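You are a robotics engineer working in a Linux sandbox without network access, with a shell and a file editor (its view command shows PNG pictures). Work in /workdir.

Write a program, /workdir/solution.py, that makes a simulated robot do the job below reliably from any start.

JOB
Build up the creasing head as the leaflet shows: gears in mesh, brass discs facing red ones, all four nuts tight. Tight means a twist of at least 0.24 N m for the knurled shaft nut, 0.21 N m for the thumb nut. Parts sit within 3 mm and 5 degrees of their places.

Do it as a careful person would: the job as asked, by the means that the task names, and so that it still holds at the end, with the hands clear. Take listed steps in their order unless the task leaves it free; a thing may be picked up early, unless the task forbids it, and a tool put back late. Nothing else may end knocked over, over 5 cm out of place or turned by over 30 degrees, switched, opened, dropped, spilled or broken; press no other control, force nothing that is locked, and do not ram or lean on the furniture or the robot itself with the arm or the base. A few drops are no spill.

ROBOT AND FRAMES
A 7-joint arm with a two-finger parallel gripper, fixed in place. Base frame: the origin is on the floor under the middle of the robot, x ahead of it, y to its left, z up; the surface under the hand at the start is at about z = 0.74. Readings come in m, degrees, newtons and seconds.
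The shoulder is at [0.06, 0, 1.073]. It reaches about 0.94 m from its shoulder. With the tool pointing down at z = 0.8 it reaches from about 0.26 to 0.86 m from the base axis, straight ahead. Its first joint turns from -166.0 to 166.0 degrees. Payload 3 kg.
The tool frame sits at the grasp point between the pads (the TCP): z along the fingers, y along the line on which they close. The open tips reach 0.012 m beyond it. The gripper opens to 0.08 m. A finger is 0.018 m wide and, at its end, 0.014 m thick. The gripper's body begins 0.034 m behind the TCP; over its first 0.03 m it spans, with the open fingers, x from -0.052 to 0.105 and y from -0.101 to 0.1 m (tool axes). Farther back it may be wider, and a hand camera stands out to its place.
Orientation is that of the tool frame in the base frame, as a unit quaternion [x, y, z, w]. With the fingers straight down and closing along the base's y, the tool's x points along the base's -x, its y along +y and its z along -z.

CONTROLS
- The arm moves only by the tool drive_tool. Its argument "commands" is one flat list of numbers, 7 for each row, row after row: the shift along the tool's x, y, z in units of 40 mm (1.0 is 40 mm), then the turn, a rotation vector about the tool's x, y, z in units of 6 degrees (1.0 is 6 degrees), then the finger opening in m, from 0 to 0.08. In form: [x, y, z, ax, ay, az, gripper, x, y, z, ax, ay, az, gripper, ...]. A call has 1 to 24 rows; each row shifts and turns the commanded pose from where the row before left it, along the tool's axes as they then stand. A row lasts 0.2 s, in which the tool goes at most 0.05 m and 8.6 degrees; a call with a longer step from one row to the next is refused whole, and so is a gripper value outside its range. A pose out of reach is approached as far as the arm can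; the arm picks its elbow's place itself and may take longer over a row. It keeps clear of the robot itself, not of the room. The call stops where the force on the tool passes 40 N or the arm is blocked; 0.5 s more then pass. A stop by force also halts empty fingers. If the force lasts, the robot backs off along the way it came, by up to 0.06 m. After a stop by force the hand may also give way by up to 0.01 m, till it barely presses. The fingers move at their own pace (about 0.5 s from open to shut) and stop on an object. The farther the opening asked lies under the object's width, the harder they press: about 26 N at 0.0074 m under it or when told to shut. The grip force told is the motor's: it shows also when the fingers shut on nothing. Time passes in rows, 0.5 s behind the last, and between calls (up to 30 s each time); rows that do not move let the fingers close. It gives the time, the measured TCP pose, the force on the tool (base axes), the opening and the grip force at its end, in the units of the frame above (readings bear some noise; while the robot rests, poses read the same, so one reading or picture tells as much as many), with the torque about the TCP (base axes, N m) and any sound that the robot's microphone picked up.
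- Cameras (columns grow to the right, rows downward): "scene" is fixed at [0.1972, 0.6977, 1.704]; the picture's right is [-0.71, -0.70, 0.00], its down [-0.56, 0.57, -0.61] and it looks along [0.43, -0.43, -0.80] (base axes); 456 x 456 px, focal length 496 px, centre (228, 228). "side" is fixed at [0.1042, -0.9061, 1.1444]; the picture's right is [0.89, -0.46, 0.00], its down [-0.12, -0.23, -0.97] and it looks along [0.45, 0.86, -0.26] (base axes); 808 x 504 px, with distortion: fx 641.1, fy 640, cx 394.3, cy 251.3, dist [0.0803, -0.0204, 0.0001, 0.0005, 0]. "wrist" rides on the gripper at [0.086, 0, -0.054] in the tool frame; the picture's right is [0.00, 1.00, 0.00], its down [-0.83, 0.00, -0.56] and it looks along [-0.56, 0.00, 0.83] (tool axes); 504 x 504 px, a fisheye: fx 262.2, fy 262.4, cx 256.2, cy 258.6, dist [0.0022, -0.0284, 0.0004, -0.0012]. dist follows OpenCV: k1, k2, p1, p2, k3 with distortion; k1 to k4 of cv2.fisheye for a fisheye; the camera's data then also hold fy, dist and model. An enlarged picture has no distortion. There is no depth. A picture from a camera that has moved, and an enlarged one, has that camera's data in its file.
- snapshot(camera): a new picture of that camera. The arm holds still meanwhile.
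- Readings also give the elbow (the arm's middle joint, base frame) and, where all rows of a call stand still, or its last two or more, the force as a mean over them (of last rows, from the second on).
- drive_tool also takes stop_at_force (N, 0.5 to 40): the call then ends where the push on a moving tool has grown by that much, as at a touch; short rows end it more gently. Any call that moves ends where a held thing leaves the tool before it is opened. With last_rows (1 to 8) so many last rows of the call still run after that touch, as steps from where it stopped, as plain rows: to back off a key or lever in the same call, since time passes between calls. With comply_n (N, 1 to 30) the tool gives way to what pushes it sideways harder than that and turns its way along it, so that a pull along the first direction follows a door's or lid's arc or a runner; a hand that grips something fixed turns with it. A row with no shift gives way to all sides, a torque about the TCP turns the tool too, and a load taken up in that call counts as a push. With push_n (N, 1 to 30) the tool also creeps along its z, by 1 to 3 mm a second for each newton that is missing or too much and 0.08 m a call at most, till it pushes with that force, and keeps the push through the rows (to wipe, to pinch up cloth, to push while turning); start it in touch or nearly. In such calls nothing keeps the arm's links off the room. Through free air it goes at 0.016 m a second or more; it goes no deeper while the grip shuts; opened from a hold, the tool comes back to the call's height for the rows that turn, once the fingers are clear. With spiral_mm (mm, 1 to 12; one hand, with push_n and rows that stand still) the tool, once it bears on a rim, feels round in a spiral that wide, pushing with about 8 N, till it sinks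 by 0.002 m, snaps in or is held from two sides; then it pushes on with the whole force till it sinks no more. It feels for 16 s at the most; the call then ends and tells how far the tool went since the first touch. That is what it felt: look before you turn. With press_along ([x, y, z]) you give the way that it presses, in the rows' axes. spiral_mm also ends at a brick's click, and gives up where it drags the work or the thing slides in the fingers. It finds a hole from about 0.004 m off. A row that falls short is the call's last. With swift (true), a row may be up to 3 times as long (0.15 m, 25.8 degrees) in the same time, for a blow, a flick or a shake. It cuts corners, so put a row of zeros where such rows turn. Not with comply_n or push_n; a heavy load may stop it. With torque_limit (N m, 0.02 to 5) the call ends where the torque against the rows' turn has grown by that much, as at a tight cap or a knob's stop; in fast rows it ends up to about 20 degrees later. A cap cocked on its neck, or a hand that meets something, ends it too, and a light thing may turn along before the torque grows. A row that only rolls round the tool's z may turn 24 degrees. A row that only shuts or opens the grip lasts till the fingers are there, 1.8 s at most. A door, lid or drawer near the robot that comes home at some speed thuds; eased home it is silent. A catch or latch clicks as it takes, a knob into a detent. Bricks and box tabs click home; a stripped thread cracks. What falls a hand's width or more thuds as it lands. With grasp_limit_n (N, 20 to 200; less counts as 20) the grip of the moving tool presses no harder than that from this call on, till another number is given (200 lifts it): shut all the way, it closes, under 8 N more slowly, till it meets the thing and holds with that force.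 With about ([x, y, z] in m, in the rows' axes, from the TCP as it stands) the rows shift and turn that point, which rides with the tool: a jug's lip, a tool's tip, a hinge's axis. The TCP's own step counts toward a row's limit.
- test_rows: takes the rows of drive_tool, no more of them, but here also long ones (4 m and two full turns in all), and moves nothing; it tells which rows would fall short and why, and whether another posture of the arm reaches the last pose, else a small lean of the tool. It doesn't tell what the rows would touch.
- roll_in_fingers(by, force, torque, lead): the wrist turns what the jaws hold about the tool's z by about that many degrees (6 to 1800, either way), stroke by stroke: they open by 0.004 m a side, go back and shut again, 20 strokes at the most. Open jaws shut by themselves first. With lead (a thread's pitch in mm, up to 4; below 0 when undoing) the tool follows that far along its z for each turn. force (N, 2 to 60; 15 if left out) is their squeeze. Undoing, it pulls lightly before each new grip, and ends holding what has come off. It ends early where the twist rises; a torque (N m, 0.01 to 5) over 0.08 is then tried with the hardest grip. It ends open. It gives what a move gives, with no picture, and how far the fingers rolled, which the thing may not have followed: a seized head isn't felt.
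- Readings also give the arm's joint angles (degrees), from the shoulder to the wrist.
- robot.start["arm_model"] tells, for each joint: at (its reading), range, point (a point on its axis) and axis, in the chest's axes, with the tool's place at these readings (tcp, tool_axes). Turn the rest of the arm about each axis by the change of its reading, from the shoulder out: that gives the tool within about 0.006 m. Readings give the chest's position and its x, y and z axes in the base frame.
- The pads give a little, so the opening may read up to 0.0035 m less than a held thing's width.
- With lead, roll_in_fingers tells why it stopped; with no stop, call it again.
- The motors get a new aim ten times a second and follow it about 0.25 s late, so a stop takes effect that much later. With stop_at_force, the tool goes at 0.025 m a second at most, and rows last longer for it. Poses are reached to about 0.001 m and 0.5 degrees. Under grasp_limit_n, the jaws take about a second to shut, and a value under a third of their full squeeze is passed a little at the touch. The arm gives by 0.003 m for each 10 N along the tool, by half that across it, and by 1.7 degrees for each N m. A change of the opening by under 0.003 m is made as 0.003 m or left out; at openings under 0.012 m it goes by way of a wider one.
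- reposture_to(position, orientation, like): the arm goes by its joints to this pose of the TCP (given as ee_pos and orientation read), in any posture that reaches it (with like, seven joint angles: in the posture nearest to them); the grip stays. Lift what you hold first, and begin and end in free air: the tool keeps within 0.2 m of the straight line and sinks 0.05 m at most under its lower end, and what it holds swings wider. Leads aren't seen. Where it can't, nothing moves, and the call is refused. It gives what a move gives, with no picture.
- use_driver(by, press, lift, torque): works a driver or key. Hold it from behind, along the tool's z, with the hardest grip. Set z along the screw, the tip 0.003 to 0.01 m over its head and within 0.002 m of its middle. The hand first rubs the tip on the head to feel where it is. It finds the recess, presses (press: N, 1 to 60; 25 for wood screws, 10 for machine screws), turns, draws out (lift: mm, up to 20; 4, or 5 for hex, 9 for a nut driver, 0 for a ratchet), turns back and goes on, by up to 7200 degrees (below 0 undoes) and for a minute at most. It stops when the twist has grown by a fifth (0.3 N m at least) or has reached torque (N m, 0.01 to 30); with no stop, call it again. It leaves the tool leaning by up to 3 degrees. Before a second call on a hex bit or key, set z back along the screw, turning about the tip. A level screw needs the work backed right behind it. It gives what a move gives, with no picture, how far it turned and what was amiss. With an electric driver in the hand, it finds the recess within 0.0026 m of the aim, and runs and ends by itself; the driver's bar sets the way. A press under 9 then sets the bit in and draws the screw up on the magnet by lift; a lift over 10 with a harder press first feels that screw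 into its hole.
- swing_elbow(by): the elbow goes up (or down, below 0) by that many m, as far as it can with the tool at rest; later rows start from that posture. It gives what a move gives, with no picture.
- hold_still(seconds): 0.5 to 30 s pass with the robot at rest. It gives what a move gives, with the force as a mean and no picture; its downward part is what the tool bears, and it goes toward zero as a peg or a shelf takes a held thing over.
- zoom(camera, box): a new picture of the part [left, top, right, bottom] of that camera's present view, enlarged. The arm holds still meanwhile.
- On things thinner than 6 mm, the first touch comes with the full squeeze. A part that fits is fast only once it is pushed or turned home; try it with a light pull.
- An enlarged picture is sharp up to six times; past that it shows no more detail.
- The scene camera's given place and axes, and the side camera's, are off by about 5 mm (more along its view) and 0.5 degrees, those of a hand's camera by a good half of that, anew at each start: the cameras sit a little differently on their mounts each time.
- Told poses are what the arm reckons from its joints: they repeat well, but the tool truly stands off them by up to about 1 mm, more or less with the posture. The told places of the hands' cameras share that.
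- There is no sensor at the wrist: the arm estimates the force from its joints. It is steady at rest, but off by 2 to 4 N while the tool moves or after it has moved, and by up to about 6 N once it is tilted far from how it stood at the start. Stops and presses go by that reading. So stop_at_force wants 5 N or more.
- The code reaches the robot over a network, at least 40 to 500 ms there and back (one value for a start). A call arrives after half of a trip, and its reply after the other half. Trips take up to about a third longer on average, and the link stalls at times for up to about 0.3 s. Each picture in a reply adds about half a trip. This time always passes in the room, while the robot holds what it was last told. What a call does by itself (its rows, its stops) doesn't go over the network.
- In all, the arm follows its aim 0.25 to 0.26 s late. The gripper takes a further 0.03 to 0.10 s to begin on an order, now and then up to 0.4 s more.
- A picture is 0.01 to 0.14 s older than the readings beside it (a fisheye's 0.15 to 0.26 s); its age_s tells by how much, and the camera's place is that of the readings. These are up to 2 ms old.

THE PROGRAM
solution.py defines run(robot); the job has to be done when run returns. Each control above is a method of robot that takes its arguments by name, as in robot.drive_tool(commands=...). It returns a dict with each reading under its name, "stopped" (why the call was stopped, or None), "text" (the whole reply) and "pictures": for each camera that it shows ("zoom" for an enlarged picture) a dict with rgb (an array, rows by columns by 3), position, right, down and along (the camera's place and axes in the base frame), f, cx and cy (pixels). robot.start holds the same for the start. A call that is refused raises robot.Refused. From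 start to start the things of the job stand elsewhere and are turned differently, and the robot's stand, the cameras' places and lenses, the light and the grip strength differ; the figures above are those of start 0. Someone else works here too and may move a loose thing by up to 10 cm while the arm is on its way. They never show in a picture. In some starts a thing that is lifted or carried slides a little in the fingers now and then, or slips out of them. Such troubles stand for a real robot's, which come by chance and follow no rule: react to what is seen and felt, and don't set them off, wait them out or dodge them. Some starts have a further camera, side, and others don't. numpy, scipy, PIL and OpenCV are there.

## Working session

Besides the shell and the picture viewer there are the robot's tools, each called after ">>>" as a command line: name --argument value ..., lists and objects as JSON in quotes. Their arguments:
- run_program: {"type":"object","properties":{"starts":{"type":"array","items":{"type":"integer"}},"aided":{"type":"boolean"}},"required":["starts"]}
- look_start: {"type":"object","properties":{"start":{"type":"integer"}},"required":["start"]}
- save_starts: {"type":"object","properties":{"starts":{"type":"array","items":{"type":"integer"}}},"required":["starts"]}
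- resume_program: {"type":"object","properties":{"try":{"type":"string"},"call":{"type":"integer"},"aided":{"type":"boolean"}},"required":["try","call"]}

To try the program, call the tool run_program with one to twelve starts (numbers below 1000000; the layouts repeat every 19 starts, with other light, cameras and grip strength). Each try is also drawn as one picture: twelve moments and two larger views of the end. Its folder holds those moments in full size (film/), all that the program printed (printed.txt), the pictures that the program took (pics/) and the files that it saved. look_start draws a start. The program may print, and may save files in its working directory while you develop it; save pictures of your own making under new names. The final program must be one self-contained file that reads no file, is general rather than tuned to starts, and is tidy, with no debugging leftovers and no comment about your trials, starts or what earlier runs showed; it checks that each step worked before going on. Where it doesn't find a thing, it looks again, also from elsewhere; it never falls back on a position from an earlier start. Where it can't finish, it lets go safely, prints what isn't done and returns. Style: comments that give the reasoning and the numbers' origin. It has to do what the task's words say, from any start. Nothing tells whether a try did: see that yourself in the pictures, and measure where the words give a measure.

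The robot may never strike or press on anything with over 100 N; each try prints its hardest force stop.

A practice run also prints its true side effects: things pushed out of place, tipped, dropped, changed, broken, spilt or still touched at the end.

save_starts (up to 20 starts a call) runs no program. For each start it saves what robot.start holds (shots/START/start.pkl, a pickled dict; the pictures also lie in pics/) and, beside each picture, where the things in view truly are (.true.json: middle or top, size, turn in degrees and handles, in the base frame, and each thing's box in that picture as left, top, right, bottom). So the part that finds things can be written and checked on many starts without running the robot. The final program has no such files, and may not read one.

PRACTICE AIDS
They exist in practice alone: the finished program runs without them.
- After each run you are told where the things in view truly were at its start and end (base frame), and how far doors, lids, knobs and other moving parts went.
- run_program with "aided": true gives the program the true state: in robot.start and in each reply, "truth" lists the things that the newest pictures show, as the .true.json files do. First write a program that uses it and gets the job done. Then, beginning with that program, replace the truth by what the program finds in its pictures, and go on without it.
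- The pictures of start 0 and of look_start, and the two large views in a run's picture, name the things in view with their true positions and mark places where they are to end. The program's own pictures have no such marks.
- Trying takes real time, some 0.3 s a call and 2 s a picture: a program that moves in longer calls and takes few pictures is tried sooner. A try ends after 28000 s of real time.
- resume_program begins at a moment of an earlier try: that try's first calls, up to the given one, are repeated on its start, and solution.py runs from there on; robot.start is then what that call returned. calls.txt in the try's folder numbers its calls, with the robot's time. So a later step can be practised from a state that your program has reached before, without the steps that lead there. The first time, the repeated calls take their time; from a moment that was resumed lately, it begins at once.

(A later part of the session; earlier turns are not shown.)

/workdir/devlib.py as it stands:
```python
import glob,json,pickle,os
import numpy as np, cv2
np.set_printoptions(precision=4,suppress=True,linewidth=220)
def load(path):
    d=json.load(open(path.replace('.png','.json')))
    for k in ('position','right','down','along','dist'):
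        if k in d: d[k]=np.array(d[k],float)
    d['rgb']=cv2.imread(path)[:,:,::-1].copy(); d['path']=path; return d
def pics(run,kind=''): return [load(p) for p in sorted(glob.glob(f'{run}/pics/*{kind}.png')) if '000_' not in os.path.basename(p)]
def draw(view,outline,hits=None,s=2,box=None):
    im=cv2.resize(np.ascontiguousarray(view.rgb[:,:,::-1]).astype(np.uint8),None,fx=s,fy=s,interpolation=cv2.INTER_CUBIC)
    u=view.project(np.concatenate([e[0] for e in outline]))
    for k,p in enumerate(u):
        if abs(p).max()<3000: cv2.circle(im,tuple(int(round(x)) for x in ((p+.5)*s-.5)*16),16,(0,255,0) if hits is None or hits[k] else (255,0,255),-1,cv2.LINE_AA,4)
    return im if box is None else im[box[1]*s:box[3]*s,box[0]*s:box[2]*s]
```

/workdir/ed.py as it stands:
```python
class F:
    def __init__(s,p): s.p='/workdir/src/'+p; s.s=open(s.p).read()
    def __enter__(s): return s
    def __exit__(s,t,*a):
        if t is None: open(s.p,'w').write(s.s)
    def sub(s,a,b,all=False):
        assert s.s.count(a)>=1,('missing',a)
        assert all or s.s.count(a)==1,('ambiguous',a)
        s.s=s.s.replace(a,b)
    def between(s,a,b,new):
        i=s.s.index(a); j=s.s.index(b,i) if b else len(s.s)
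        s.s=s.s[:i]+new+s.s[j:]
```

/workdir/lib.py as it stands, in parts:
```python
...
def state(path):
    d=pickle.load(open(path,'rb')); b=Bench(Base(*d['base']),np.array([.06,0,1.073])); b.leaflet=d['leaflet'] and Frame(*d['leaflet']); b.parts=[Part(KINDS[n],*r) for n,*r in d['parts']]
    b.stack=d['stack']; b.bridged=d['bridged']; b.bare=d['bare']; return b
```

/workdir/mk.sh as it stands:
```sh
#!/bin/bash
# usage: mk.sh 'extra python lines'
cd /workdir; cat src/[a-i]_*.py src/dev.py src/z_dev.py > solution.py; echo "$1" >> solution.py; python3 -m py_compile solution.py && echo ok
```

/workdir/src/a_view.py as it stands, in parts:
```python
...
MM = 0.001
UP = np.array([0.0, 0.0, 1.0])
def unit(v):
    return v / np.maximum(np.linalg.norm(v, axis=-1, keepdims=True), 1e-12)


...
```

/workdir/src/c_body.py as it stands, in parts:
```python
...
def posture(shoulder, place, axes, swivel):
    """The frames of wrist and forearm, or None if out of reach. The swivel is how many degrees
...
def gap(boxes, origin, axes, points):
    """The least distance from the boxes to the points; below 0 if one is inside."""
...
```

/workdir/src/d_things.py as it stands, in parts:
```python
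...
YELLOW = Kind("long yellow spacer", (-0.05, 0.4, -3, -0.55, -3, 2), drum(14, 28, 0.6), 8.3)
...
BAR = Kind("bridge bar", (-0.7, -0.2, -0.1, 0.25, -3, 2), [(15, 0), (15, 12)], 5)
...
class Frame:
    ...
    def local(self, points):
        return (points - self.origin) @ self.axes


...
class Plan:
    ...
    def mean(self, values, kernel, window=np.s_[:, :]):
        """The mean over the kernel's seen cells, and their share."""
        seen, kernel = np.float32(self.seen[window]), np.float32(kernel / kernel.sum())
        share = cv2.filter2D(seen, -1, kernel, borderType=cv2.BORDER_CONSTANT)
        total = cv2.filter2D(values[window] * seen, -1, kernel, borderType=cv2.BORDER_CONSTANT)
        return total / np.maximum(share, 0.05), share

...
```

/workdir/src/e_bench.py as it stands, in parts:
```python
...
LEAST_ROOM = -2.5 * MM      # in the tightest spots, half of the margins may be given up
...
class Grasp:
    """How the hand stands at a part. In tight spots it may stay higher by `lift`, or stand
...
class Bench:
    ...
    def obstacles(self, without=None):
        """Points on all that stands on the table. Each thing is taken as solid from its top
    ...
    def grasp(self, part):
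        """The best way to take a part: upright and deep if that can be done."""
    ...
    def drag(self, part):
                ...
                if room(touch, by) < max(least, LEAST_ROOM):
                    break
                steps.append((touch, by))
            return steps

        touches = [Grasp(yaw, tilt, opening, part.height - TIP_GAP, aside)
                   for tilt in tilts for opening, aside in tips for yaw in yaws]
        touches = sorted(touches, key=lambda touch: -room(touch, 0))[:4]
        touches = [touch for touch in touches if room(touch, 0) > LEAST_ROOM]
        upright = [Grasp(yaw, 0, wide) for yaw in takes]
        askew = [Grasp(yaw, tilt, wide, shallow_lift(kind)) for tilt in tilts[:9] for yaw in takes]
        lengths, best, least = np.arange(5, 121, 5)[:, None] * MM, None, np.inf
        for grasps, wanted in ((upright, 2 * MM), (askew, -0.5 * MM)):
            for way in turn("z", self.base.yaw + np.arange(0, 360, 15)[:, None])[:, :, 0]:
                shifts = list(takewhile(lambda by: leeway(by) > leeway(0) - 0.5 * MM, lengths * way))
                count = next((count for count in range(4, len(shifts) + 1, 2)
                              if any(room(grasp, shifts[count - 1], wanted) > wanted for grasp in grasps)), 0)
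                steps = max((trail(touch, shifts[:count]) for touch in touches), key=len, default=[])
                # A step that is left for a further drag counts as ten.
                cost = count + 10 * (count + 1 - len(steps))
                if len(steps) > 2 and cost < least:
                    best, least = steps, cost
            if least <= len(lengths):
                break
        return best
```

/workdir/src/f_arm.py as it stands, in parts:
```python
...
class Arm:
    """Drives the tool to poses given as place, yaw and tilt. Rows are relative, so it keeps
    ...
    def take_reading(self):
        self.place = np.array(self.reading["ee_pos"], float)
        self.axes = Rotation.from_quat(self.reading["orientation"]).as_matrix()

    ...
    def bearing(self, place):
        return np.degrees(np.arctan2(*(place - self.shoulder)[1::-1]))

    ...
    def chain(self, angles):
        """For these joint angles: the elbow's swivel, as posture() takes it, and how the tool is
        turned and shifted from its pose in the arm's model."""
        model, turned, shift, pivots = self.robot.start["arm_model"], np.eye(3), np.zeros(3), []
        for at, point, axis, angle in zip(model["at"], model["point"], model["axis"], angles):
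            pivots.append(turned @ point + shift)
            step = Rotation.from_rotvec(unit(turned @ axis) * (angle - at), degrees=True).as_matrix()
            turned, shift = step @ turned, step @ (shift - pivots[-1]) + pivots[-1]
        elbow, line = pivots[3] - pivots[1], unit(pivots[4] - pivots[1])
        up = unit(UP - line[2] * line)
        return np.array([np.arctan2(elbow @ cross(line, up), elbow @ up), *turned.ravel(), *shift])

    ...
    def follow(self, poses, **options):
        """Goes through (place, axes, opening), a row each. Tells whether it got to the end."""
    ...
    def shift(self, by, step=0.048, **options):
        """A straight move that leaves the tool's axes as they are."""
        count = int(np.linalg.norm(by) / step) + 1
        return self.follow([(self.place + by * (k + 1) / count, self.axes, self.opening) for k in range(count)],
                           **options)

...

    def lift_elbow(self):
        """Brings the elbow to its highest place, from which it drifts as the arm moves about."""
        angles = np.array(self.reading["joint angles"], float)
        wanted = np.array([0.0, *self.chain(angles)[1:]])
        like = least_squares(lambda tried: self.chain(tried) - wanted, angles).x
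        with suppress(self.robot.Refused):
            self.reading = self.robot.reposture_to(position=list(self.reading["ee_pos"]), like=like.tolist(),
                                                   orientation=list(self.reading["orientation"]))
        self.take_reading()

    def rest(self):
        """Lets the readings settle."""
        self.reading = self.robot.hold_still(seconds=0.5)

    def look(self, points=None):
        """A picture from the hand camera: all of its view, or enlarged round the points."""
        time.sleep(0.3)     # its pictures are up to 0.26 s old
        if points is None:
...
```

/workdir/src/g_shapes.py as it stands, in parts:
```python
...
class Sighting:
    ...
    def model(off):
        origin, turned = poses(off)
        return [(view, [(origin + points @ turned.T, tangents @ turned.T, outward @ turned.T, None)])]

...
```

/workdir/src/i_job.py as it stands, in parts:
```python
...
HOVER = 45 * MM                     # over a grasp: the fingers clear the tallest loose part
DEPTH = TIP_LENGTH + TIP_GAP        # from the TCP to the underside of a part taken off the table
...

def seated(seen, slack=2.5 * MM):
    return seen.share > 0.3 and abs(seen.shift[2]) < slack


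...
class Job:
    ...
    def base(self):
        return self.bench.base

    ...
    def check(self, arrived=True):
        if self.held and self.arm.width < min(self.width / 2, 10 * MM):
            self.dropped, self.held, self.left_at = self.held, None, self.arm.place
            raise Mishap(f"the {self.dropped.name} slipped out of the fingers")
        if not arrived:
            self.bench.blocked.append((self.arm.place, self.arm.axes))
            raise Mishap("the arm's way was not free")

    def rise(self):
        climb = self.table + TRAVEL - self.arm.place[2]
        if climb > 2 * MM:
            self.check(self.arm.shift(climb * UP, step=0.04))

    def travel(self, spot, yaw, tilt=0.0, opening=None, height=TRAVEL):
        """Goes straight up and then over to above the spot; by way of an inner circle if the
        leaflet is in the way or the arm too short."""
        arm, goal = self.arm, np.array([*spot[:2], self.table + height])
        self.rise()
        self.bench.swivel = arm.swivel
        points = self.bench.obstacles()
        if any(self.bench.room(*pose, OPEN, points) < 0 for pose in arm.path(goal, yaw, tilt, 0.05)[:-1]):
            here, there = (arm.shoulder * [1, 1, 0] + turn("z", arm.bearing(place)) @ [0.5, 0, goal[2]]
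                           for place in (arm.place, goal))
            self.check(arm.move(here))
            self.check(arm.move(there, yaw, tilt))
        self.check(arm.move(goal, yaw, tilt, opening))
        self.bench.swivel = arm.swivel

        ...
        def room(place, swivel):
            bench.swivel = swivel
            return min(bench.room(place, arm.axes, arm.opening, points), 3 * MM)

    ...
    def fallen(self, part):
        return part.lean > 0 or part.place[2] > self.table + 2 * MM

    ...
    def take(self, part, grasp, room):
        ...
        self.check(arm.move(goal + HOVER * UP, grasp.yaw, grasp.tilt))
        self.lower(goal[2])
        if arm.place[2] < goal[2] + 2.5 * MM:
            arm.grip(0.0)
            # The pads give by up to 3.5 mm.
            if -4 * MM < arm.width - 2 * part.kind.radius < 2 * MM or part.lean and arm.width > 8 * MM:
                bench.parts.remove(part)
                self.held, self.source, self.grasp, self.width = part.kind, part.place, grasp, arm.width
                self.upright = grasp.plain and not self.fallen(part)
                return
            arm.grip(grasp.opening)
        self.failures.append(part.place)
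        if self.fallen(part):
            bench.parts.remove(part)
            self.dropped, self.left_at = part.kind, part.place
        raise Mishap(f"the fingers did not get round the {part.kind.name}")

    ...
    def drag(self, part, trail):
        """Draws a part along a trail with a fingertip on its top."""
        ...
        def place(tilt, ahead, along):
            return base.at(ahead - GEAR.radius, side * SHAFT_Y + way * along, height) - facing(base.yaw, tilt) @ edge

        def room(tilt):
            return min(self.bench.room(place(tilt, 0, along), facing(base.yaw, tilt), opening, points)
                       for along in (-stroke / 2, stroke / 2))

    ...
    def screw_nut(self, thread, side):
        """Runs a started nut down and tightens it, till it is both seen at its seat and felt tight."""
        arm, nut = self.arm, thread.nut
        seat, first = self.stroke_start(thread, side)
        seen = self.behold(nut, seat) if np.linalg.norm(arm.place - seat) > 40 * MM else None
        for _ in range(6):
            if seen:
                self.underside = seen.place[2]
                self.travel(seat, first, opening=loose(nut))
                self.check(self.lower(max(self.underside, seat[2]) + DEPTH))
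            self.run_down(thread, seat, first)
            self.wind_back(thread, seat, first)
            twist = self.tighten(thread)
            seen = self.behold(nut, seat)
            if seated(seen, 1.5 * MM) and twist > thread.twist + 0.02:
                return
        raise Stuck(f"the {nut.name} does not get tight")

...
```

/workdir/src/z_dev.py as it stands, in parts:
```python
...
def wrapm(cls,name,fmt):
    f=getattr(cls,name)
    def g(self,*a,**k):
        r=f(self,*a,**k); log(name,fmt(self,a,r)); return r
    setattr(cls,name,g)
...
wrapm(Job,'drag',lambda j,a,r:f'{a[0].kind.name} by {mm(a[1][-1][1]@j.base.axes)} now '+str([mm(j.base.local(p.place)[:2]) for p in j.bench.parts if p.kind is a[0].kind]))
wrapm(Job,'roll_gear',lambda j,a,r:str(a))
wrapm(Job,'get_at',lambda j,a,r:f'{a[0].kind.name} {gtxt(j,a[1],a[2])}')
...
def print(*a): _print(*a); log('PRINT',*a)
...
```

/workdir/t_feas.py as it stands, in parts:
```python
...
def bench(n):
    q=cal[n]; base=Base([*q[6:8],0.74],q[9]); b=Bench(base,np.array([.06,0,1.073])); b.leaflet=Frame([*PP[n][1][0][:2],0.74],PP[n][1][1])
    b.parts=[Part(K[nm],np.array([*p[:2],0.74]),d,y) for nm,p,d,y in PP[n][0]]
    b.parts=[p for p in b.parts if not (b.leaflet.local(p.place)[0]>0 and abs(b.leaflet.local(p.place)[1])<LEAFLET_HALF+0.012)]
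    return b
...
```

```bash
cd /workdir && cat > t_post.py <<'EOF'
from lib import *
class R: pass
def arm_of(run):
    d=pickle.load(open(sorted(glob.glob(f'{run}/state*.pkl'))[0],'rb')); r=R(); r.start=d['start']; return Arm(r)
if __name__=='__main__':
  for run in sorted(glob.glob('runs/032*')+glob.glob('runs/035*')):
    a=arm_of(run); T=pickle.load(open(run+'/trace.pkl','rb')); J=np.array([l['joint angles'] for n,name,kw,r,l in T if 'ee_pos' in r])
    sw=np.array([np.degrees(a.chain(j)[0]) for j in J[::3]])
    print(run[5:],'J1',J[:,0].min(),J[:,0].max(),'J2',J[:,1].min(),J[:,1].max(),'J3',J[:,2].min(),J[:,2].max(),'J5',J[:,4].min(),J[:,4].max(),'sw %.0f %.0f'%(sw.min(),sw.max()),'share>15: %.2f'%np.mean(abs(sw)>15),'oor',sum(any('out of reach' in k for k in r) for n,name,kw,r,l in T))
EOF
python3 t_post.py; sed -n '648,651p' runs/035_start106/trace.txt | cut -c1-420; grep -h reposture runs/035_*/trace.txt | head -2 | cut -c1-600
```

```text
032_start101 J1 -28.7 56.7 J2 -21.9 80.4 J3 -51.4 23.3 J5 -31.5 38.5 sw -17 19 share>15: 0.05 oor 0
032_start104 J1 -41.8 42.8 J2 -17.2 79.6 J3 -33.0 62.8 J5 -70.0 24.5 sw -16 31 share>15: 0.07 oor 0
032_start108 J1 -35.6 104.8 J2 -48.4 79.8 J3 -100.6 52.0 J5 -50.2 96.6 sw -44 29 share>15: 0.20 oor 0
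032_start111 J1 -25.3 83.2 J2 -25.9 80.1 J3 -70.4 43.8 J5 -36.9 49.7 sw -42 23 share>15: 0.11 oor 0
032_start95 J1 -59.9 25.2 J2 -19.7 77.9 J3 -30.7 58.7 J5 -47.5 25.2 sw -11 32 share>15: 0.18 oor 0
032_start96 J1 -38.1 40.6 J2 -28.7 78.4 J3 -44.0 35.6 J5 -26.2 32.8 sw -24 21 share>15: 0.06 oor 0
035_start102 J1 -43.7 40.0 J2 -19.5 80.7 J3 -27.3 46.3 J5 -46.9 29.0 sw -10 30 share>15: 0.03 oor 0
035_start103 J1 -9.7 163.8 J2 -70.6 79.6 J3 -145.5 9.3 J5 -70.5 86.4 sw -43 71 share>15: 0.72 oor 10
035_start105 J1 -46.1 66.4 J2 -16.7 80.0 J3 -47.7 26.6 J5 -68.8 42.9 sw -37 22 share>15: 0.02 oor 0
035_start106 J1 -58.1 41.1 J2 -25.2 81.0 J3 -61.5 25.8 J5 -28.3 41.2 sw -34 15 share>15: 0.03 oor 0
035_start107 J1 -29.1 43.9 J2 -30.0 78.7 J3 -24.6 35.3 J5 -30.0 54.9 sw -11 16 share>15: 0.01 oor 0
035_start109 J1 -23.7 36.3 J2 -28.4 79.6 J3 -16.0 39.4 J5 -61.8 9.7 sw -6 16 share>15: 0.04 oor 0
035_start110 J1 -117.9 147.3 J2 -62.1 79.3 J3 -136.7 146.1 J5 -67.1 60.3 sw -36 61 share>15: 0.21 oor 0
035_start113 J1 -85.1 87.4 J2 -70.8 78.9 J3 -142.7 11.1 J5 -69.0 71.5 sw -27 68 share>15: 0.51 oor 0
035_start120 J1 -59.9 37.5 J2 -18.1 80.4 J3 -35.7 64.1 J5 -62.8 50.7 sw -18 27 share>15: 0.08 oor 0
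035_start97 J1 -74.5 33.5 J2 -29.6 77.3 J3 -60.1 35.6 J5 -125.2 43.1 sw -35 25 share>15: 0.06 oor 0
035_start98 J1 -42.7 61.0 J2 -23.8 79.2 J3 -44.5 58.4 J5 -114.4 64.2 sw -23 26 share>15: 0.07 oor 0
035_start99 J1 -86.1 46.7 J2 -49.2 75.6 J3 -51.5 124.4 J5 -59.2 113.9 sw -44 38 share>15: 0.09 oor 0
648 [1449] drive_tool {'commands': 1} 945.0 [0.6603, -0.0486, 0.978] [-0.705, 0.709, 0.001, -0.002] [-0.5, -0.5, 0.4] [0.02, -0.21, -0.03] 0.0297 45.0 [27.7, 18.0, -34.4, 112.8, 12.4, 53.1, -102.6] None {}
649 [1451] drive_tool {'commands': 2} 946.0 [0.6611, -0.0489, 0.9462] [-0.705, 0.709, 0.001, -0.002] [-0.3, -0.1, 1.0] [-0.11, -0.08, 0.06] 0.0297 44.5 [26.4, 20.9, -32.8, 113.9, 14.6, 49.4, -104.0] None {}
650 [1456] drive_tool {'commands': 24, 'stop_at_force': 7} 948.4 [0.6605, -0.049, 0.9378] [-0.705, 0.709, 0.001, -0.001] [-0.7, 0.3, 1.7] [-0.06, -0.17, -0.06] 0.0297 44.6 [25.9, 21.6, -32.3, 114.3, 15.3, 48.4, -104.5] stopped in row 9: the force on the tool changed by as much as was asked; the commanded pose now lies on the row's line, as far along as the tool got {'stopped in row 9': "the force on the tool changed 
651 [1458] drive_tool {'commands': 24, 'stop_at_force': 7} 949.8 [0.6606, -0.0494, 0.9367] [-0.706, 0.708, 0.001, -0.001] [-1.2, 0.3, 0.3] [-0.12, 0.04, -0.04] 0.0297 44.5 [25.7, 21.7, -32.1, 114.3, 15.2, 48.4, -104.7] stopped in row 4: the force on the tool changed by as much as was asked; the commanded pose now lies on the row's line, as far along as the tool got {'stopped in row 4': "the force on the tool changed 
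41 [178] reposture_to {'position': [0.7303, 0.5369, 0.9813], 'like': [37.849632730574726, 55.15326913825885, -0.021240832714487592, 54.13132549767458, 7.960632351604312, 47.469659418771315, -18.471350284677996], 'orientation': [-0.43, 0.878, 0.092, 0.188]} 100.3 [0.7307, 0.5367, 0.9822] [-0.431, 0.878, 0.091, 0.188] [-2.8, 1.3, 0.0] [-0.11, -0.3, -0.02] 0.071 0.1 [37.7, 55.1, 0.2, 54.2, 7.7, 47.6, -18.6] None {}
243 [622] reposture_to {'position': [0.7464, 0.2526, 0.9783], 'like': [20.237840879687127, 38.29096419213935, -0.012872255962890674, 76.2866573616403, -0.009095115302881903, 65.66474224283608, -69.94426324510675], 'orientation': [0.708, -0.706, -0.001, 0.002]} 494.4 [0.7462, 0.2526, 0.9786] [0.707, -0.707, -0.002, 0.004] [-1.3, 2.0, 1.1] [-0.12, -0.23, 0.05] 0.0651 0.1 [19.2, 38.4, 1.5, 75.9, -1.0, 66.2, -69.3] None {}
```

```bash
cd /workdir && cat > t_rep.py <<'EOF'
from t_post import *
rows=[]
for run in sorted(glob.glob('runs/032*')+glob.glob('runs/035*')):
    a=arm_of(run); m=a.robot.start['arm_model']; tcp=np.array(m['tcp']); T=pickle.load(open(run+'/trace.pkl','rb'))
    def fk(j): c=a.chain(j); return c[1:10].reshape(3,3)@tcp+c[10:]
    L=[l for n,name,kw,r,l in T if 'ee_pos' in r and l['ee_pos'][2]>0.97 and abs(np.degrees(a.chain(l['joint angles'])[0]))>12][::6]
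    for l in L:
        j=np.array(l['joint angles']); c=a.chain(j); wanted=np.array([0,*c[1:]]); f=lambda t:a.chain(t)-wanted
        s1=least_squares(f,j).x
        g=j.copy(); g[0]=a.bearing(np.array(l['ee_pos'])); g[1]*=np.cos(np.radians(j[0]-g[0])); g[2]=0; g[6]+=j[4]*0; 
        r2=least_squares(f,g); s2=r2.x
        P=np.array([fk(j+(s2-j)*u) for u in np.linspace(0,1,11)]); P-=P[0]
        rows.append((np.degrees(c[0]),j[0],j[1],j[2],s1[0],s1[2],s2[0],s2[1],s2[2],s2[4],s2[6],r2.cost,P[:,2].min()*1000,np.hypot(*P.T[:2]).max()*1000))
rows=np.array(rows); np.set_printoptions(suppress=True,linewidth=150,precision=0); rows=rows[np.argsort(abs(rows[:,0]))]; print(len(rows)); print(rows[::max(1,len(rows)//45)]); print(abs(rows[:,8]).max(),abs(rows[:,9]).max(),rows[:,11].max())
EOF
python3 t_rep.py
```

```text
64
[[  12.   17.   33.   22.   35.    0.   35.   31.    0.   -0.  -55.    0.   -6.    1.]
 [ -12.  -34.   30.  -25.  -55.    0.  -55.   28.    0.    0. -150.    0.   -7.    2.]
 [  12.  -20.   20.   37.   14.   -0.   14.   17.   -0.    0. -175.    0.  -10.    2.]
 [  12.  -22.   20.   37.   12.    0.   12.   17.    0.   -0.  -78.    0.  -11.    2.]
 [ -13.   26.   25.  -31.   -0.   -0.   -0.   22.   -0.   -0.   -0.    0.   -9.    2.]
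 [  13.  -20.   41.   20.   -6.   -0.   -6.   39.   -0.    2. -157.    0.   -5.    1.]
 [ -13.  -16.   35.  -22.  -33.   -0.  -33.   33.   -0.    0. -123.    0.   -6.    2.]
 [ -13.    6.   29.  -28.  -17.   -0.  -17.   26.   -0.    0.  -91.    0.   -8.    2.]
 [  14.  -32.   20.   42.    7.    0.    7.   16.    0.    0.  -83.    0.  -13.    3.]
 [ -14.   27.   24.  -34.   -4.   -0.   -4.   20.   -0.  -10.  -88.    0.  -11.    3.]
 [  14.   17.   51.   18.   28.   -0.   28.   49.   -0.  -14. -150.    0.   -5.    2.]
 [  14.    5.  -37.  -21.  -14.    0.  -14.  -35.    0.   -5. -100.    0.   -0.    0.]
 [  14.    7.   43.   21.   21.    0.   21.   41.    0.   -0.  -69.    0.   -6.    2.]
 [ -14.    5.  -25.   32.   36.    0.   36.  -22.    0.   -0.  -54.    0.    0.    1.]
 [  15.   22.   56.   18.   31.    0.   31.   55.    0.   12.  -34.    0.   -4.    1.]
 [  15.  -40.   21.   46.    2.   -0.    2.   15.   -0.    0.  -87.    0.  -17.    4.]
 [  15.    5.   49.   20.   17.    0.   17.   47.    0.    6. -127.    0.   -5.    1.]
 [  16.  -23.   28.   34.    7.   -0.    7.   24.   -0.   -0.  -84.    0.  -12.    3.]
 [ -16.  -52.   25.  -37.  -82.    0.  -82.   21.    0.   -0.  -37.    0.  -13.    2.]
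 [  16.   14.   44.   23.   29.   -0.   29.   42.   -0.   -0.  -61.    0.   -7.    2.]
 [  16.   33.   54.   20.   44.    0.   44.   53.    0.   12.  -37.    0.   -6.    1.]
 [  16.  -22.   24.   42.   16.    0.   16.   19.    0.    0.  -73.    0.  -16.    4.]
 [  17.  -33.   27.   38.    0.   -0.    0.   22.   -0.    0. -175.    0.  -14.    3.]
 [ -17.   -6.  -29.   33.   25.   -0.   25.  -25.   -0.   -0.  -65.    0.    0.    1.]
 [  18.  -24.   28.   38.    9.   -0.    9.   23.   -0.   -0. -175.    0.  -15.    4.]
 [ -18.  -46.   58.  -21.  -55.    0.  -55.   56.    0.   -5.  -38.    0.   -5.    1.]
 [ -18.   63.   35.  -32.   37.    0.   37.   31.    0.    0.  -53.    0.  -13.    4.]
 [  19.   20.   57.   23.   33.   -0.   33.   54.   -0.   -2. -176.    0.   -9.    3.]
 [  20.   15.   35.   35.   43.   -0.   43.   30.   -0.   -0.  -47.    0.  -15.    5.]
 [ -20.   38.   28.  -44.    0.   -0.    0.   21.   -0.   -0.   85.    0.  -21.    5.]
 [ -20.   56.   24.  -54.    5.   -0.    5.   15.   -0.   -0.  -65.    0.  -27.    7.]
 [  20.  -42.   25.   54.    7.   -0.    7.   15.   -0.   -0.  -82.    0.  -28.    7.]
 [ -20.   -6.   26.  -49.  -46.   -0.  -46.   19.   -0.    0.  -45.    0.  -22.    4.]
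 [ -23.  -44.  -25.   61.   17.    0.   17.  -12.    0.   -0.  -72.    0.    0.    5.]
 [  23.    9.   32.   46.   49.    0.   49.   23.    0.    0.  -41.    0.  -25.    7.]
 [  23.  -51.   26.   59.    2.    0.    2.   15.    0.    0. -137.    0.  -34.   10.]
 [ -24.  100.   23.  -87.  193. -179.   14.    1.    0.   -0.   -1.    0.  -70.   21.]
 [  24.  -39.   32.   48.    2.   -0.    2.   23.   -0.    0.  -88.    0.  -27.    8.]
 [  24.   78.  -27.  -55.   20.    0.   20.  -15.    0.    0.   20.    0.   -0.    3.]
 [ -25.   84.   36.  -46.   48.    0.   48.   27.    0.   -0.  -42.    0.  -26.    9.]
 [ -25.   95.   25.  -84.   14.    0.   14.    3.    0.   -0.   14.    0.  -66.   20.]
 [ -26.   95.   25.  -80.   19.    0.   19.    5.    0.   -0.   19.    0.  -60.   18.]
 [  26.  146.  -31. -123.  196. -180.   16.   19.    0.   -0.  -74.    0.    0.   28.]
 [  27.  138.  -30. -120.  192. -180.   12.   17.    0.   -0.  -78.    0.    0.   25.]
 [ -27.  102.   27.  -74.   33.    0.   33.    9.    0.   -4.  -24.    0.  -52.   16.]
 [ -27.   65.   31.  -60.   12.    0.   12.   17.    0.   -0.  -78.    0.  -41.   13.]
 [  28.   24.   48.   38.   49.   -0.   49.   41.   -0.   -0.  -41.    0.  -20.    7.]
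 [ -28.   68.   32.  -58.   16.    0.   16.   19.    0.   -0.  -74.    0.  -41.   13.]
 [  29.   36.  -29.  -69.  -34.    0.  -34.  -11.    0.    0. -124.    0.    0.    7.]
 [  29.    7.   58.   34.   23.   -0.   23.   54.   -0.  -25.  -90.    0.  -14.    6.]
 [  29.   65.  -29.  -79.  -16.   -0.  -16.   -5.   -0.   -0. -106.    0.    0.   10.]
 [  30.   20.   60.   35.   38.   -0.   38.   55.   -0.    8.  -18.    0.  -19.    7.]
 [  30.  -27.   57.   36.  -10.   -0.  -10.   53.   -0.    7. -146.    0.  -14.    6.]
 [ -31.   70.   35.  -62.   16.    0.   16.   19.    0.   -0.  -74.    0.  -50.   18.]
 [  32.  122.  -38. -122.  170. -180.  -10.   23.    0.    0. -100.    0.    0.   46.]
 [  36.  -11.   48.   51.   24.   -0.   24.   36.   -0.   -0.  -66.    0.  -38.   16.]
 [  43.   75.  -49. -116.  123. -180.  -57.   28.    0.    0. -102.    0.   -0.   82.]
 [ -46.   -1.   66.  -51.  -21.   -0.  -21.   58.   -0.  -12.   72.    0.  -29.   16.]
 [  51.   71.  -56. -113.  116. -180.  -65.   33.    0.   -0.  -65.    0.   -0.  117.]
 [  54.   70.  -58. -110.  116. -180.  -64.   33.    0.    0.  -65.    0.   -0.  122.]
 [  57.   69.  -60. -108.  116. -180.  -64.   33.    0.    0.  -65.    0.   -0.  128.]
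 [  71.  164.  -68.  -90.  228. -180.   48.   18.    0.    0.  -23.    0.    0.  100.]
 [  71.  164.  -68.  -90.  228. -180.   48.   18.    0.    0.  -23.    0.    0.  100.]
 [  71.  164.  -68.  -90.  228. -180.   48.   18.    0.    0.  -23.    0.    0.  100.]]
0.06396830945085316 24.702940822157128 5.939373625700161e-14
```

```bash
cd /workdir && python3 - <<'EOF'
from ed import F
with F('f_arm.py') as f:
    a=f.s.index('    def lift_elbow(self):'); b=f.s.index('    def rest(self):')
    f.s=f.s[:a]+'''    def lift_elbow(self):
        """Brings the elbow to its highest place, from which it drifts as the arm moves about.
        There, joint 3 stands at 0 and joint 1 at about the tool's bearing."""
        angles, bearing = np.array(self.reading["joint angles"], float), self.bearing(self.place)
        wanted = np.array([0.0, *self.chain(angles)[1:]])
        guess = [bearing, angles[1] * np.cos(np.radians(angles[0] - bearing)), 0.0, *angles[3:]]
        like = least_squares(lambda tried: self.chain(tried) - wanted, guess).x
        # Halfway between the two postures the tool dips, so it starts higher by as much.
        dip = wanted[-1] - self.chain((angles + like) / 2)[-1]
        if dip > 5 * MM:
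            self.shift(min(dip, 0.05) * UP)
        with suppress(self.robot.Refused):
            self.reading = self.robot.reposture_to(position=list(self.reading["ee_pos"]), like=like.tolist(),
                                                   orientation=list(self.reading["orientation"]))
        self.take_reading()

'''+f.s[b:]
    f.sub('''        """For these joint angles: the elbow's swivel, as posture() takes it, and how the tool is
        turned and shifted from its pose in the arm's model."""''','''        """For these joint angles: the elbow's swivel, as posture() takes it, how the tool is turned
        from its pose in the arm's model, and its place."""''')
    f.sub("*turned.ravel(), *shift])","*turned.ravel(), *turned @ model[\"tcp\"] + shift])")
with F('i_job.py') as f:
    f.sub('''        self.rise()
        self.bench.swivel = arm.swivel
''','''        self.rise()
        # Left to drift, joints 1 and 3 wind against each other till one of them is at its end.
        if not self.held and (abs(arm.swivel) > 10 or abs(arm.reading["joint angles"][2]) > 45):
            arm.lift_elbow()
        self.bench.swivel = arm.swivel
''')
EOF
cat > t_y.py <<'EOF'
from lib import *
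import time
b=state('runs/035_start109/state9.pkl'); p=[p for p in b.parts if p.kind is YELLOW][0]; print(p.place,p.yaw,p.lean,b.leaflet.origin,b.leaflet.yaw,b.base.yaw)
pts=b.obstacles(); print(b.leaflet.local(p.place))
for yaw in range(-60,230,15):
    print(yaw,[ (t,round(r*1000)) for t in range(-26,43,4) for g in [Grasp(yaw,t,0.05)] for r in [b.room(g.place(p.place),g.axes,g.opening,pts)] if r>-0.012])
t=time.time(); print(b.grasp(p),time.time()-t); tr=b.drag(p); print(tr and (tr[0],tr[-1]),time.time()-t)
EOF
python3 t_y.py
```

```text
[0.8002 0.5372 0.739 ] -27.796138935773413 90.0 [0.857  0.3958 0.7406] 2.988403323386637 -0.01326092339856435
[-0.0493  0.1441 -0.0016]
-60 []
-45 []
-30 []
-15 []
0 []
15 []
30 []
45 []
60 []
75 []
90 []
105 []
120 []
135 []
150 []
165 []
180 []
195 []
210 []
225 []
(None, -0.0025) 0.25982666015625
None 24.068856477737427
```

View /workdir/runs/035_start109/film.png

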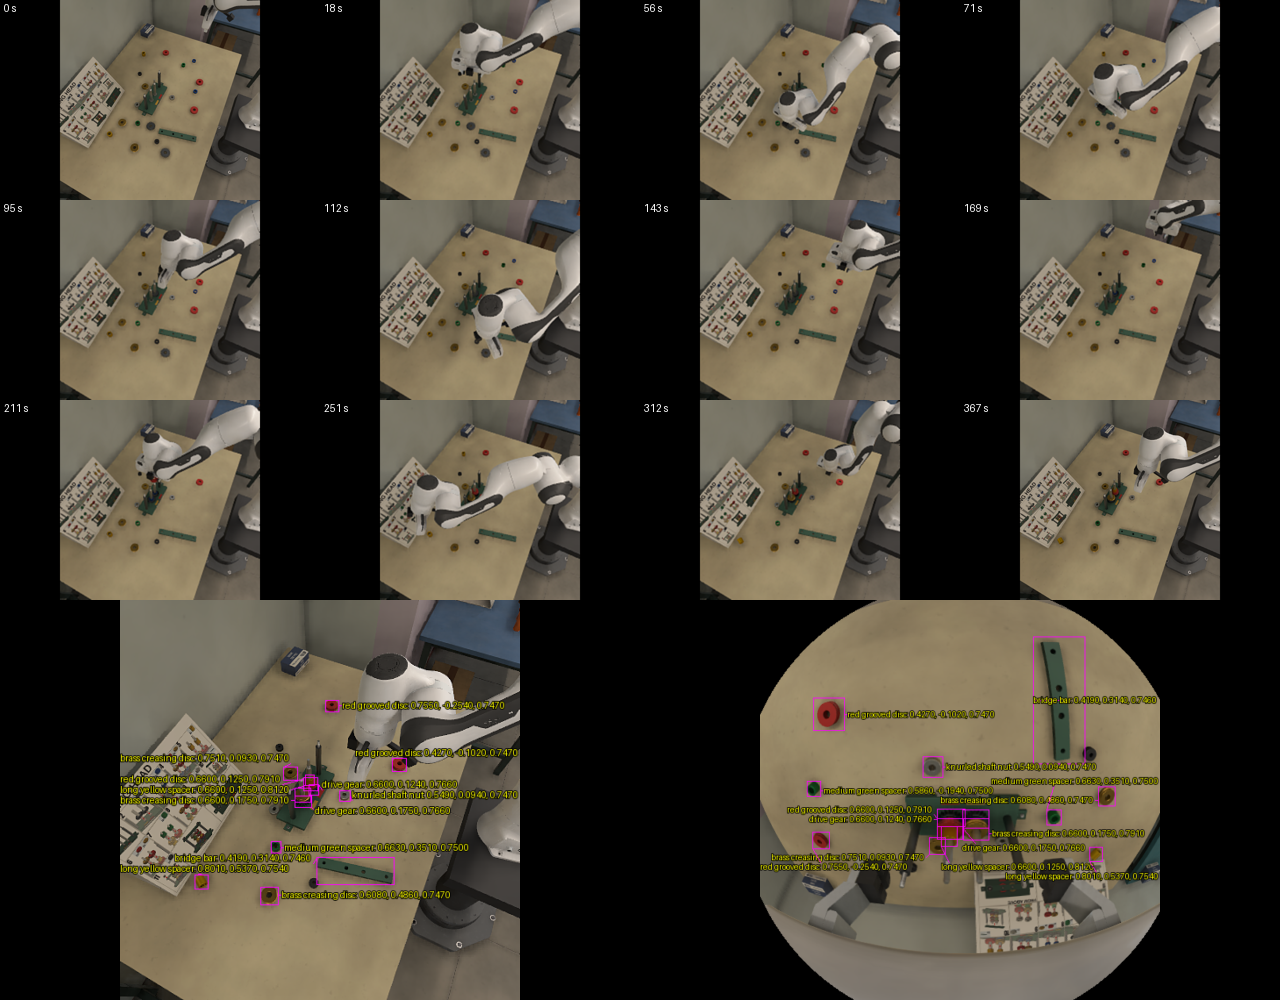

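```bash
cd /workdir && python3 - <<'EOF'
from ed import F
with F('i_job.py') as f:
    f.sub('''def seated(seen, slack=2.5 * MM):
    return seen.share > 0.3 and abs(seen.shift[2]) < slack
''','''def seated(seen):
    return seen.share > 0.3 and abs(seen.shift[2]) < 2.5 * MM
''')
    f.sub('seated(seen, 1.5 * MM) and','seated(seen) and')
    f.sub('''    def travel(self, spot''','''    def draw_in(self):
        """Lifts a ring from near the end of the arm's reach on a slant towards the robot, if there
        is room: out there, a ring that is dropped can roll where the arm cannot follow."""
        arm, radius = self.arm, self.held.radius
        out = (arm.place - arm.shoulder) * [1, 1, 0]
        if self.held is BAR or np.linalg.norm(out) < 0.79:
            return
        ring, points = np.array([[-radius, radius, -radius, radius, -DEPTH, DEPTH, radius]]), self.bench.obstacles()
        for clear in (15 * MM, HOVER):
            places = [arm.place + clear * UP + step * (UP - unit(out)) for step in np.arange(0, 0.09, 0.02)]
            if all(self.bench.room(place, arm.axes, arm.width, points) > 0 and gap(ring, place, arm.axes, points) > 5 * MM
                   for place in places):
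                self.check(arm.follow([(place, arm.axes, arm.opening) for place in places]))
                return

    def travel(self, spot''')
    f.sub('''                self.upright = grasp.plain and not self.fallen(part)
                return
''','''                self.upright = grasp.plain and not self.fallen(part)
                return self.draw_in()
''')
with F('e_bench.py') as f:
    f.sub('''        touches = [touch for touch in touches if room(touch, 0) > LEAST_ROOM]
''','''        touches = [touch for touch in touches if room(touch, 0) > LEAST_ROOM]
        if not touches:
            return None
''')
    f.sub('for touch in touches), key=len, default=[])','for touch in touches), key=len)')
s=open('src/z_dev.py').read()
s=s.replace("wrapm(Job,'roll_gear'","wrapm(Job,'draw_in',lambda j,a,r:f'z {j.arm.place[2]-j.table:.3f} reach {np.hypot(*(j.source-j.arm.shoulder)[:2]):.3f}')\nwrapm(Job,'roll_gear'")
open('src/z_dev.py','w').write(s)
import pickle
for p in ('035_start103/state15','035_start109/state8','035_start113/state21'): print(p,pickle.load(open(f'runs/{p}.pkl','rb'))['call'])
EOF
./mk.sh 'RESUME="/workdir/runs/035_start103/state15.pkl"; LAST=17'
```

```text
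035_start103/state15 284
035_start109/state8 141
035_start113/state21 698
ok
```

>>> resume_program --try "035_start103" --call 284

```text
start 103: the program ran to its end; ended at 617 s after 37 calls; force stops 0; side effects: none; picture: runs/036_start103/film.png
truly, at the start (base frame, m): drive gear middle [0.824, 0.151, 0.746], turned -37.0 degrees; short blue spacer middle [0.55, -0.235, 0.746], turned -11.0 degrees; brass creasing disc middle [0.623, 0.472, 0.747], turned -93.0 degrees; long yellow spacer middle [0.675, -0.238, 0.754], turned 111.0 degrees; brass creasing disc middle [0.357, 0.31, 0.747], turned 102.0 degrees; medium green spacer middle [0.586, 0.128, 0.75], turned 134.0 degrees; brass creasing disc middle [0.41, 0.544, 0.747], turned 121.0 degrees; drive gear middle [0.571, 0.374, 0.746], turned -138.0 degrees; short blue spacer middle [0.916, -0.012, 0.746], turned 88.0 degrees; red grooved disc middle [0.556, -0.344, 0.747], turned 150.0 degrees; long yellow spacer middle [0.772, 0.275, 0.754], turned 168.0 degrees; red grooved disc middle [0.475, -0.218, 0.747], turned 34.0 degrees; medium green spacer middle [0.746, 0.518, 0.75], turned 140.0 degrees; red grooved disc middle [0.704, -0.108, 0.747], turned 30.0 degrees; bridge bar middle [0.49, 0.04, 0.746], turned 83.0 degrees; knurled shaft nut middle [0.631, -0.07, 0.747], turned 79.0 degrees
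truly, at the end (base frame, m): drive gear middle [0.66, 0.175, 0.766], turned -38.0 degrees; short blue spacer middle [0.66, 0.125, 0.778], turned -24.0 degrees; brass creasing disc middle [0.66, 0.175, 0.833], turned -100.0 degrees; long yellow spacer middle [0.66, 0.125, 0.812], turned 92.0 degrees; brass creasing disc middle [0.66, 0.175, 0.791], turned 106.0 degrees; medium green spacer middle [0.66, 0.175, 0.85], turned 85.0 degrees; brass creasing disc middle [0.66, 0.175, 0.867], turned 123.0 degrees; drive gear middle [0.66, 0.125, 0.766], turned -133.0 degrees; short blue spacer middle [0.66, 0.175, 0.778], turned 59.0 degrees; red grooved disc middle [0.66, 0.125, 0.867], turned 148.0 degrees; long yellow spacer middle [0.66, 0.175, 0.812], turned 172.0 degrees; red grooved disc middle [0.66, 0.125, 0.833], turned 40.0 degrees; medium green spacer middle [0.66, 0.125, 0.85], turned 123.0 degrees; red grooved disc middle [0.66, 0.125, 0.791], turned 31.0 degrees; bridge bar middle [0.49, 0.04, 0.746], turned 83.0 degrees; knurled shaft nut middle [0.631, -0.07, 0.747], turned 79.0 degrees
done 17 sim 617s real 71s
```

```bash
cd /workdir && cut -c1-150 runs/036_start103/log.txt; head -4 runs/036_start103/trace.txt | cut -c1-420; ./mk.sh 'RESUME="/workdir/runs/035_start109/state8.pkl"; LAST=10'
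```

```text
[284 546s] == 15 put a brass disc on the shaft by the yellow label
[284 546s] choose brass disc at [-252.1, 396.3] doubt 2.4 yaw 90 tilt 0 op 65 lift 0 aside 0 swing 0 room 5.0
[285 550s] lift_elbow 5.1 -> -0.2 moved [-0.6, 0.9, 0.3]
[288 555s]    hover brass disc share 0.76 [-0.4, -0.6, -0.1] [0.0, -0.0]
[291 563s] draw_in z 0.015 reach 0.647
[291 563s] take width 0.0484 grip 40.0 z 0.7532 F [0.2 0.6 0.9] swivel 12
[291 563s] get_at brass disc yaw 90 tilt 0 op 65 lift 0 aside 0 swing 0 room 5.0
[294 567s]    inspect brass disc share 0.83 [0.4, -0.2, 0.6] [0.2, -0.0]
[298 575s] let_go z 0.8857 yaw 90.0
[301 579s]    behold brass disc share 0.78 [0.3, -0.1, 0.3] [-0.0, 0.0]
[301 579s] == 16 start the shaft nut by the red label
[301 579s] choose shaft nut at [-189.0, 83.0] doubt 1.3 yaw 90 tilt 0 op 50 lift 0 aside 0 swing 0 room 5.0
[304 585s]    hover shaft nut share 0.66 [0.8, -5.2, 0.0] [0.0, 0.0]
[307 592s] draw_in z 0.015 reach 0.473
[307 592s] take width 0.0335 grip 40.1 z 0.7534 F [1.5 0.3 1.1] swivel 3
[307 592s] get_at shaft nut yaw 90 tilt 0 op 50 lift 0 aside 0 swing 0 room 5.0
[310 596s]    inspect shaft nut share 0.69 [-0.0, -0.3, 0.5] [0.5, -0.0]
[319 614s] let_go z 0.8956 yaw 40.0
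[319 614s] start_nut underside 0.1442
285 [3] reposture_to {'position': [0.57, 0.1245, 0.9785], 'like': [13.757790929117494, 2.897558964901223, 0.012941038687232993, 129.6646499131933, -0.16749029026926304, 47.525813878438626, 13.820064581523344], 'orientation': [-0.001, 1.0, -0.001, 0.0]} 550.3 [0.5697, 0.125, 0.979] [-0.001, 1.0, -0.001, 0.003] [-0.5, -0.8, -0.2] [0.11, 0.03, 0.05] 0.08 0.0 [17.6, 2.7, -3.8, 129.9, 0.0, 47.2, 13.7] None {}
286 [5] drive_tool {'commands': 12} 553.5 [0.4084, 0.5452, 0.9804] [0.707, -0.707, -0.002, 0.003] [0.3, -1.0, 0.8] [-0.06, -0.05, 0.07] 0.0647 0.1 [36.3, 24.0, 23.7, 101.6, -10.9, 56.9, -25.7] None {}
287 [7] drive_tool {'commands': 6} 555.4 [0.4074, 0.546, 0.7997] [0.707, -0.707, -0.002, 0.004] [-0.1, 0.0, -0.1] [0.17, -0.1, 0.25] 0.0647 0.1 [40.2, 41.3, 18.3, 103.3, -18.8, 38.8, -20.9] None {}
288 [8] snapshot {'camera': 'wrist'}
ok
```

>>> resume_program --try "035_start109" --call 141

```text
start 109: the program ran to its end; ended at 396 s after 85 calls; force stops 0; side effects: none; picture: runs/037_start109/film.png
truly, at the start (base frame, m): drive gear middle [0.585, 0.331, 0.746], turned 103.0 degrees; short blue spacer middle [0.428, -0.017, 0.746], turned -178.0 degrees; brass creasing disc middle [0.751, 0.093, 0.747], turned -128.0 degrees; long yellow spacer middle [0.9, -0.163, 0.754], turned 28.0 degrees; brass creasing disc middle [0.752, 0.386, 0.747], turned 116.0 degrees; medium green spacer middle [0.586, -0.194, 0.75], turned 49.0 degrees; brass creasing disc middle [0.608, 0.486, 0.747], turned -155.0 degrees; drive gear middle [0.44, 0.436, 0.746], turned -172.0 degrees; short blue spacer middle [0.53, -0.271, 0.746], turned 63.0 degrees; red grooved disc middle [0.755, -0.254, 0.747],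 turned 179.0 degrees; long yellow spacer middle [0.774, 0.482, 0.754], turned 80.0 degrees; red grooved disc middle [0.387, 0.119, 0.747], turned -115.0 degrees; medium green spacer middle [0.663, 0.351, 0.75], turned -100.0 degrees; red grooved disc middle [0.427, -0.102, 0.747], turned 71.0 degrees; bridge bar middle [0.419, 0.314, 0.746], turned 12.0 degrees; knurled shaft nut middle [0.549, 0.094, 0.747], turned -94.0 degrees
truly, at the end (base frame, m): drive gear middle [0.66, 0.124, 0.766], turned 130.0 degrees; short blue spacer middle [0.66, 0.125, 0.778], turned 174.0 degrees; brass creasing disc middle [0.751, 0.093, 0.747], turned -128.0 degrees; long yellow spacer middle [0.66, 0.175, 0.812], turned 31.0 degrees; brass creasing disc middle [0.66, 0.175, 0.791], turned 124.0 degrees; medium green spacer middle [0.586, -0.194, 0.75], turned 49.0 degrees; brass creasing disc middle [0.608, 0.486, 0.747], turned -155.0 degrees; drive gear middle [0.66, 0.175, 0.766], turned -176.0 degrees; short blue spacer middle [0.66, 0.175, 0.778], turned 75.0 degrees; red grooved disc middle [0.755, -0.254, 0.747], turned 179.0 degrees; long yellow spacer middle [0.66, 0.125, 0.812], turned 130.0 degrees; red grooved disc middle [0.66, 0.125, 0.791], turned -105.0 degrees; medium green spacer middle [0.663, 0.351, 0.75], turned -100.0 degrees; red grooved disc middle [0.427, -0.102, 0.747], turned 71.0 degrees; bridge bar middle [0.419, 0.314, 0.746], turned 12.0 degrees; knurled shaft nut middle [0.549, 0.094, 0.747], turned -94.0 degrees
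Trying again: the long yellow spacer slipped out of the fingers.
done 10 sim 396s real 173s
```

```bash
cd /workdir; cut -c1-160 runs/037_start109/log.txt | head -24; tail -1 solution.py; grep -n "def draw_in" -A16 src/i_job.py
```

```text
[141 247s] == 8 put a long yellow spacer on the shaft by the red label
[141 247s] choose long yellow spacer at [114.5, 331.4] doubt 5.5 yaw 38 tilt -24 op 44 lift 0 aside 0 swing 0 room 5.1
[146 254s]    hover long yellow spacer share 0.83 [0.3, 1.3, 0.1] [0.0, -0.0]
[152 269s]    hover long yellow spacer share 0.72 [-0.3, -0.7, -0.0] [-0.0, 0.0]
[156 277s] PRINT Trying again: the long yellow spacer slipped out of the fingers.
[160 284s] search long yellow spacer 1 True
[160 284s] choose long yellow spacer at [81.2, 320.6] doubt 3.4 yaw 60 tilt -12 op 44 lift 0 aside 0 swing 0 room 5.2
[162 289s] lift_elbow -12.3 -> 0.6 moved [-0.7, -0.0, 5.6]
[164 291s] lift_elbow 6.2 -> 1.8 moved [0.2, 0.1, -0.4]
[168 295s]    hover long yellow spacer share 0.81 [-0.5, 0.8, 0.1] [0.0, 0.0]
[172 303s] draw_in z 0.111 reach 0.828
[172 303s] take width 0.0272 grip 33.1 z 0.8507 F [-1.6  2.5  1.7] swivel 1
[172 303s] get_at long yellow spacer yaw 60 tilt -12 op 44 lift 0 aside 0 swing 0 room 5.2
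[178 313s] set_down [-145.0, 320.0] z 0.7545
[178 313s] choose long yellow spacer at [-145.0, 320.0] doubt 8.0 yaw 90 tilt 0 op 44 lift 0 aside 0 swing 0 room 5.0
[182 319s]    hover long yellow spacer share 0.76 [-0.6, -2.9, -0.1] [0.0, 0.0]
[185 325s] draw_in z 0.015 reach 0.654
[185 325s] take width 0.0269 grip 32.8 z 0.753 F [-0.5  0.6  2.2] swivel 3
[185 325s] get_at long yellow spacer yaw 90 tilt 0 op 44 lift 0 aside 0 swing 0 room 5.0
[188 329s]    inspect long yellow spacer share 0.91 [-0.0, 0.0, 0.9] [0.1, 0.0]
[192 336s] let_go z 0.8845 yaw 90.0
[195 340s]    behold long yellow spacer share 0.64 [0.1, -0.1, 0.4] [-0.0, 0.0]
[195 340s] == 9 put a long yellow spacer on the shaft by the yellow label
[195 340s] choose long yellow spacer at [240.3, -313.1] doubt 10.6 yaw 150 tilt 24 op 44 lift 0 aside 0 swing 0 room 5.0
RESUME="/workdir/runs/035_start109/state8.pkl"; LAST=10
84:    def draw_in(self):
85-        """Lifts a ring from near the end of the arm's reach on a slant towards the robot, if there
86-        is room: out there, a ring that is dropped can roll where the arm cannot follow."""
87-        arm, radius = self.arm, self.held.radius
88-        out = (arm.place - arm.shoulder) * [1, 1, 0]
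89-        if self.held is BAR or np.linalg.norm(out) < 0.79:
90-            return
91-        ring, points = np.array([[-radius, radius, -radius, radius, -DEPTH, DEPTH, radius]]), self.bench.obstacles()
92-        for clear in (15 * MM, HOVER):
93-            places = [arm.place + clear * UP + step * (UP - unit(out)) for step in np.arange(0, 0.09, 0.02)]
94-            if all(self.bench.room(place, arm.axes, arm.width, points) > 0 and gap(ring, place, arm.axes, points) > 5 * MM
95-                   for place in places):
96-                self.check(arm.follow([(place, arm.axes, arm.opening) for place in places]))
97-                return
98-
99-    def travel(self, spot, yaw, tilt=0.0, opening=None, height=TRAVEL):
100-        """Goes straight up and then over to above the spot; by way of an inner circle if the
```

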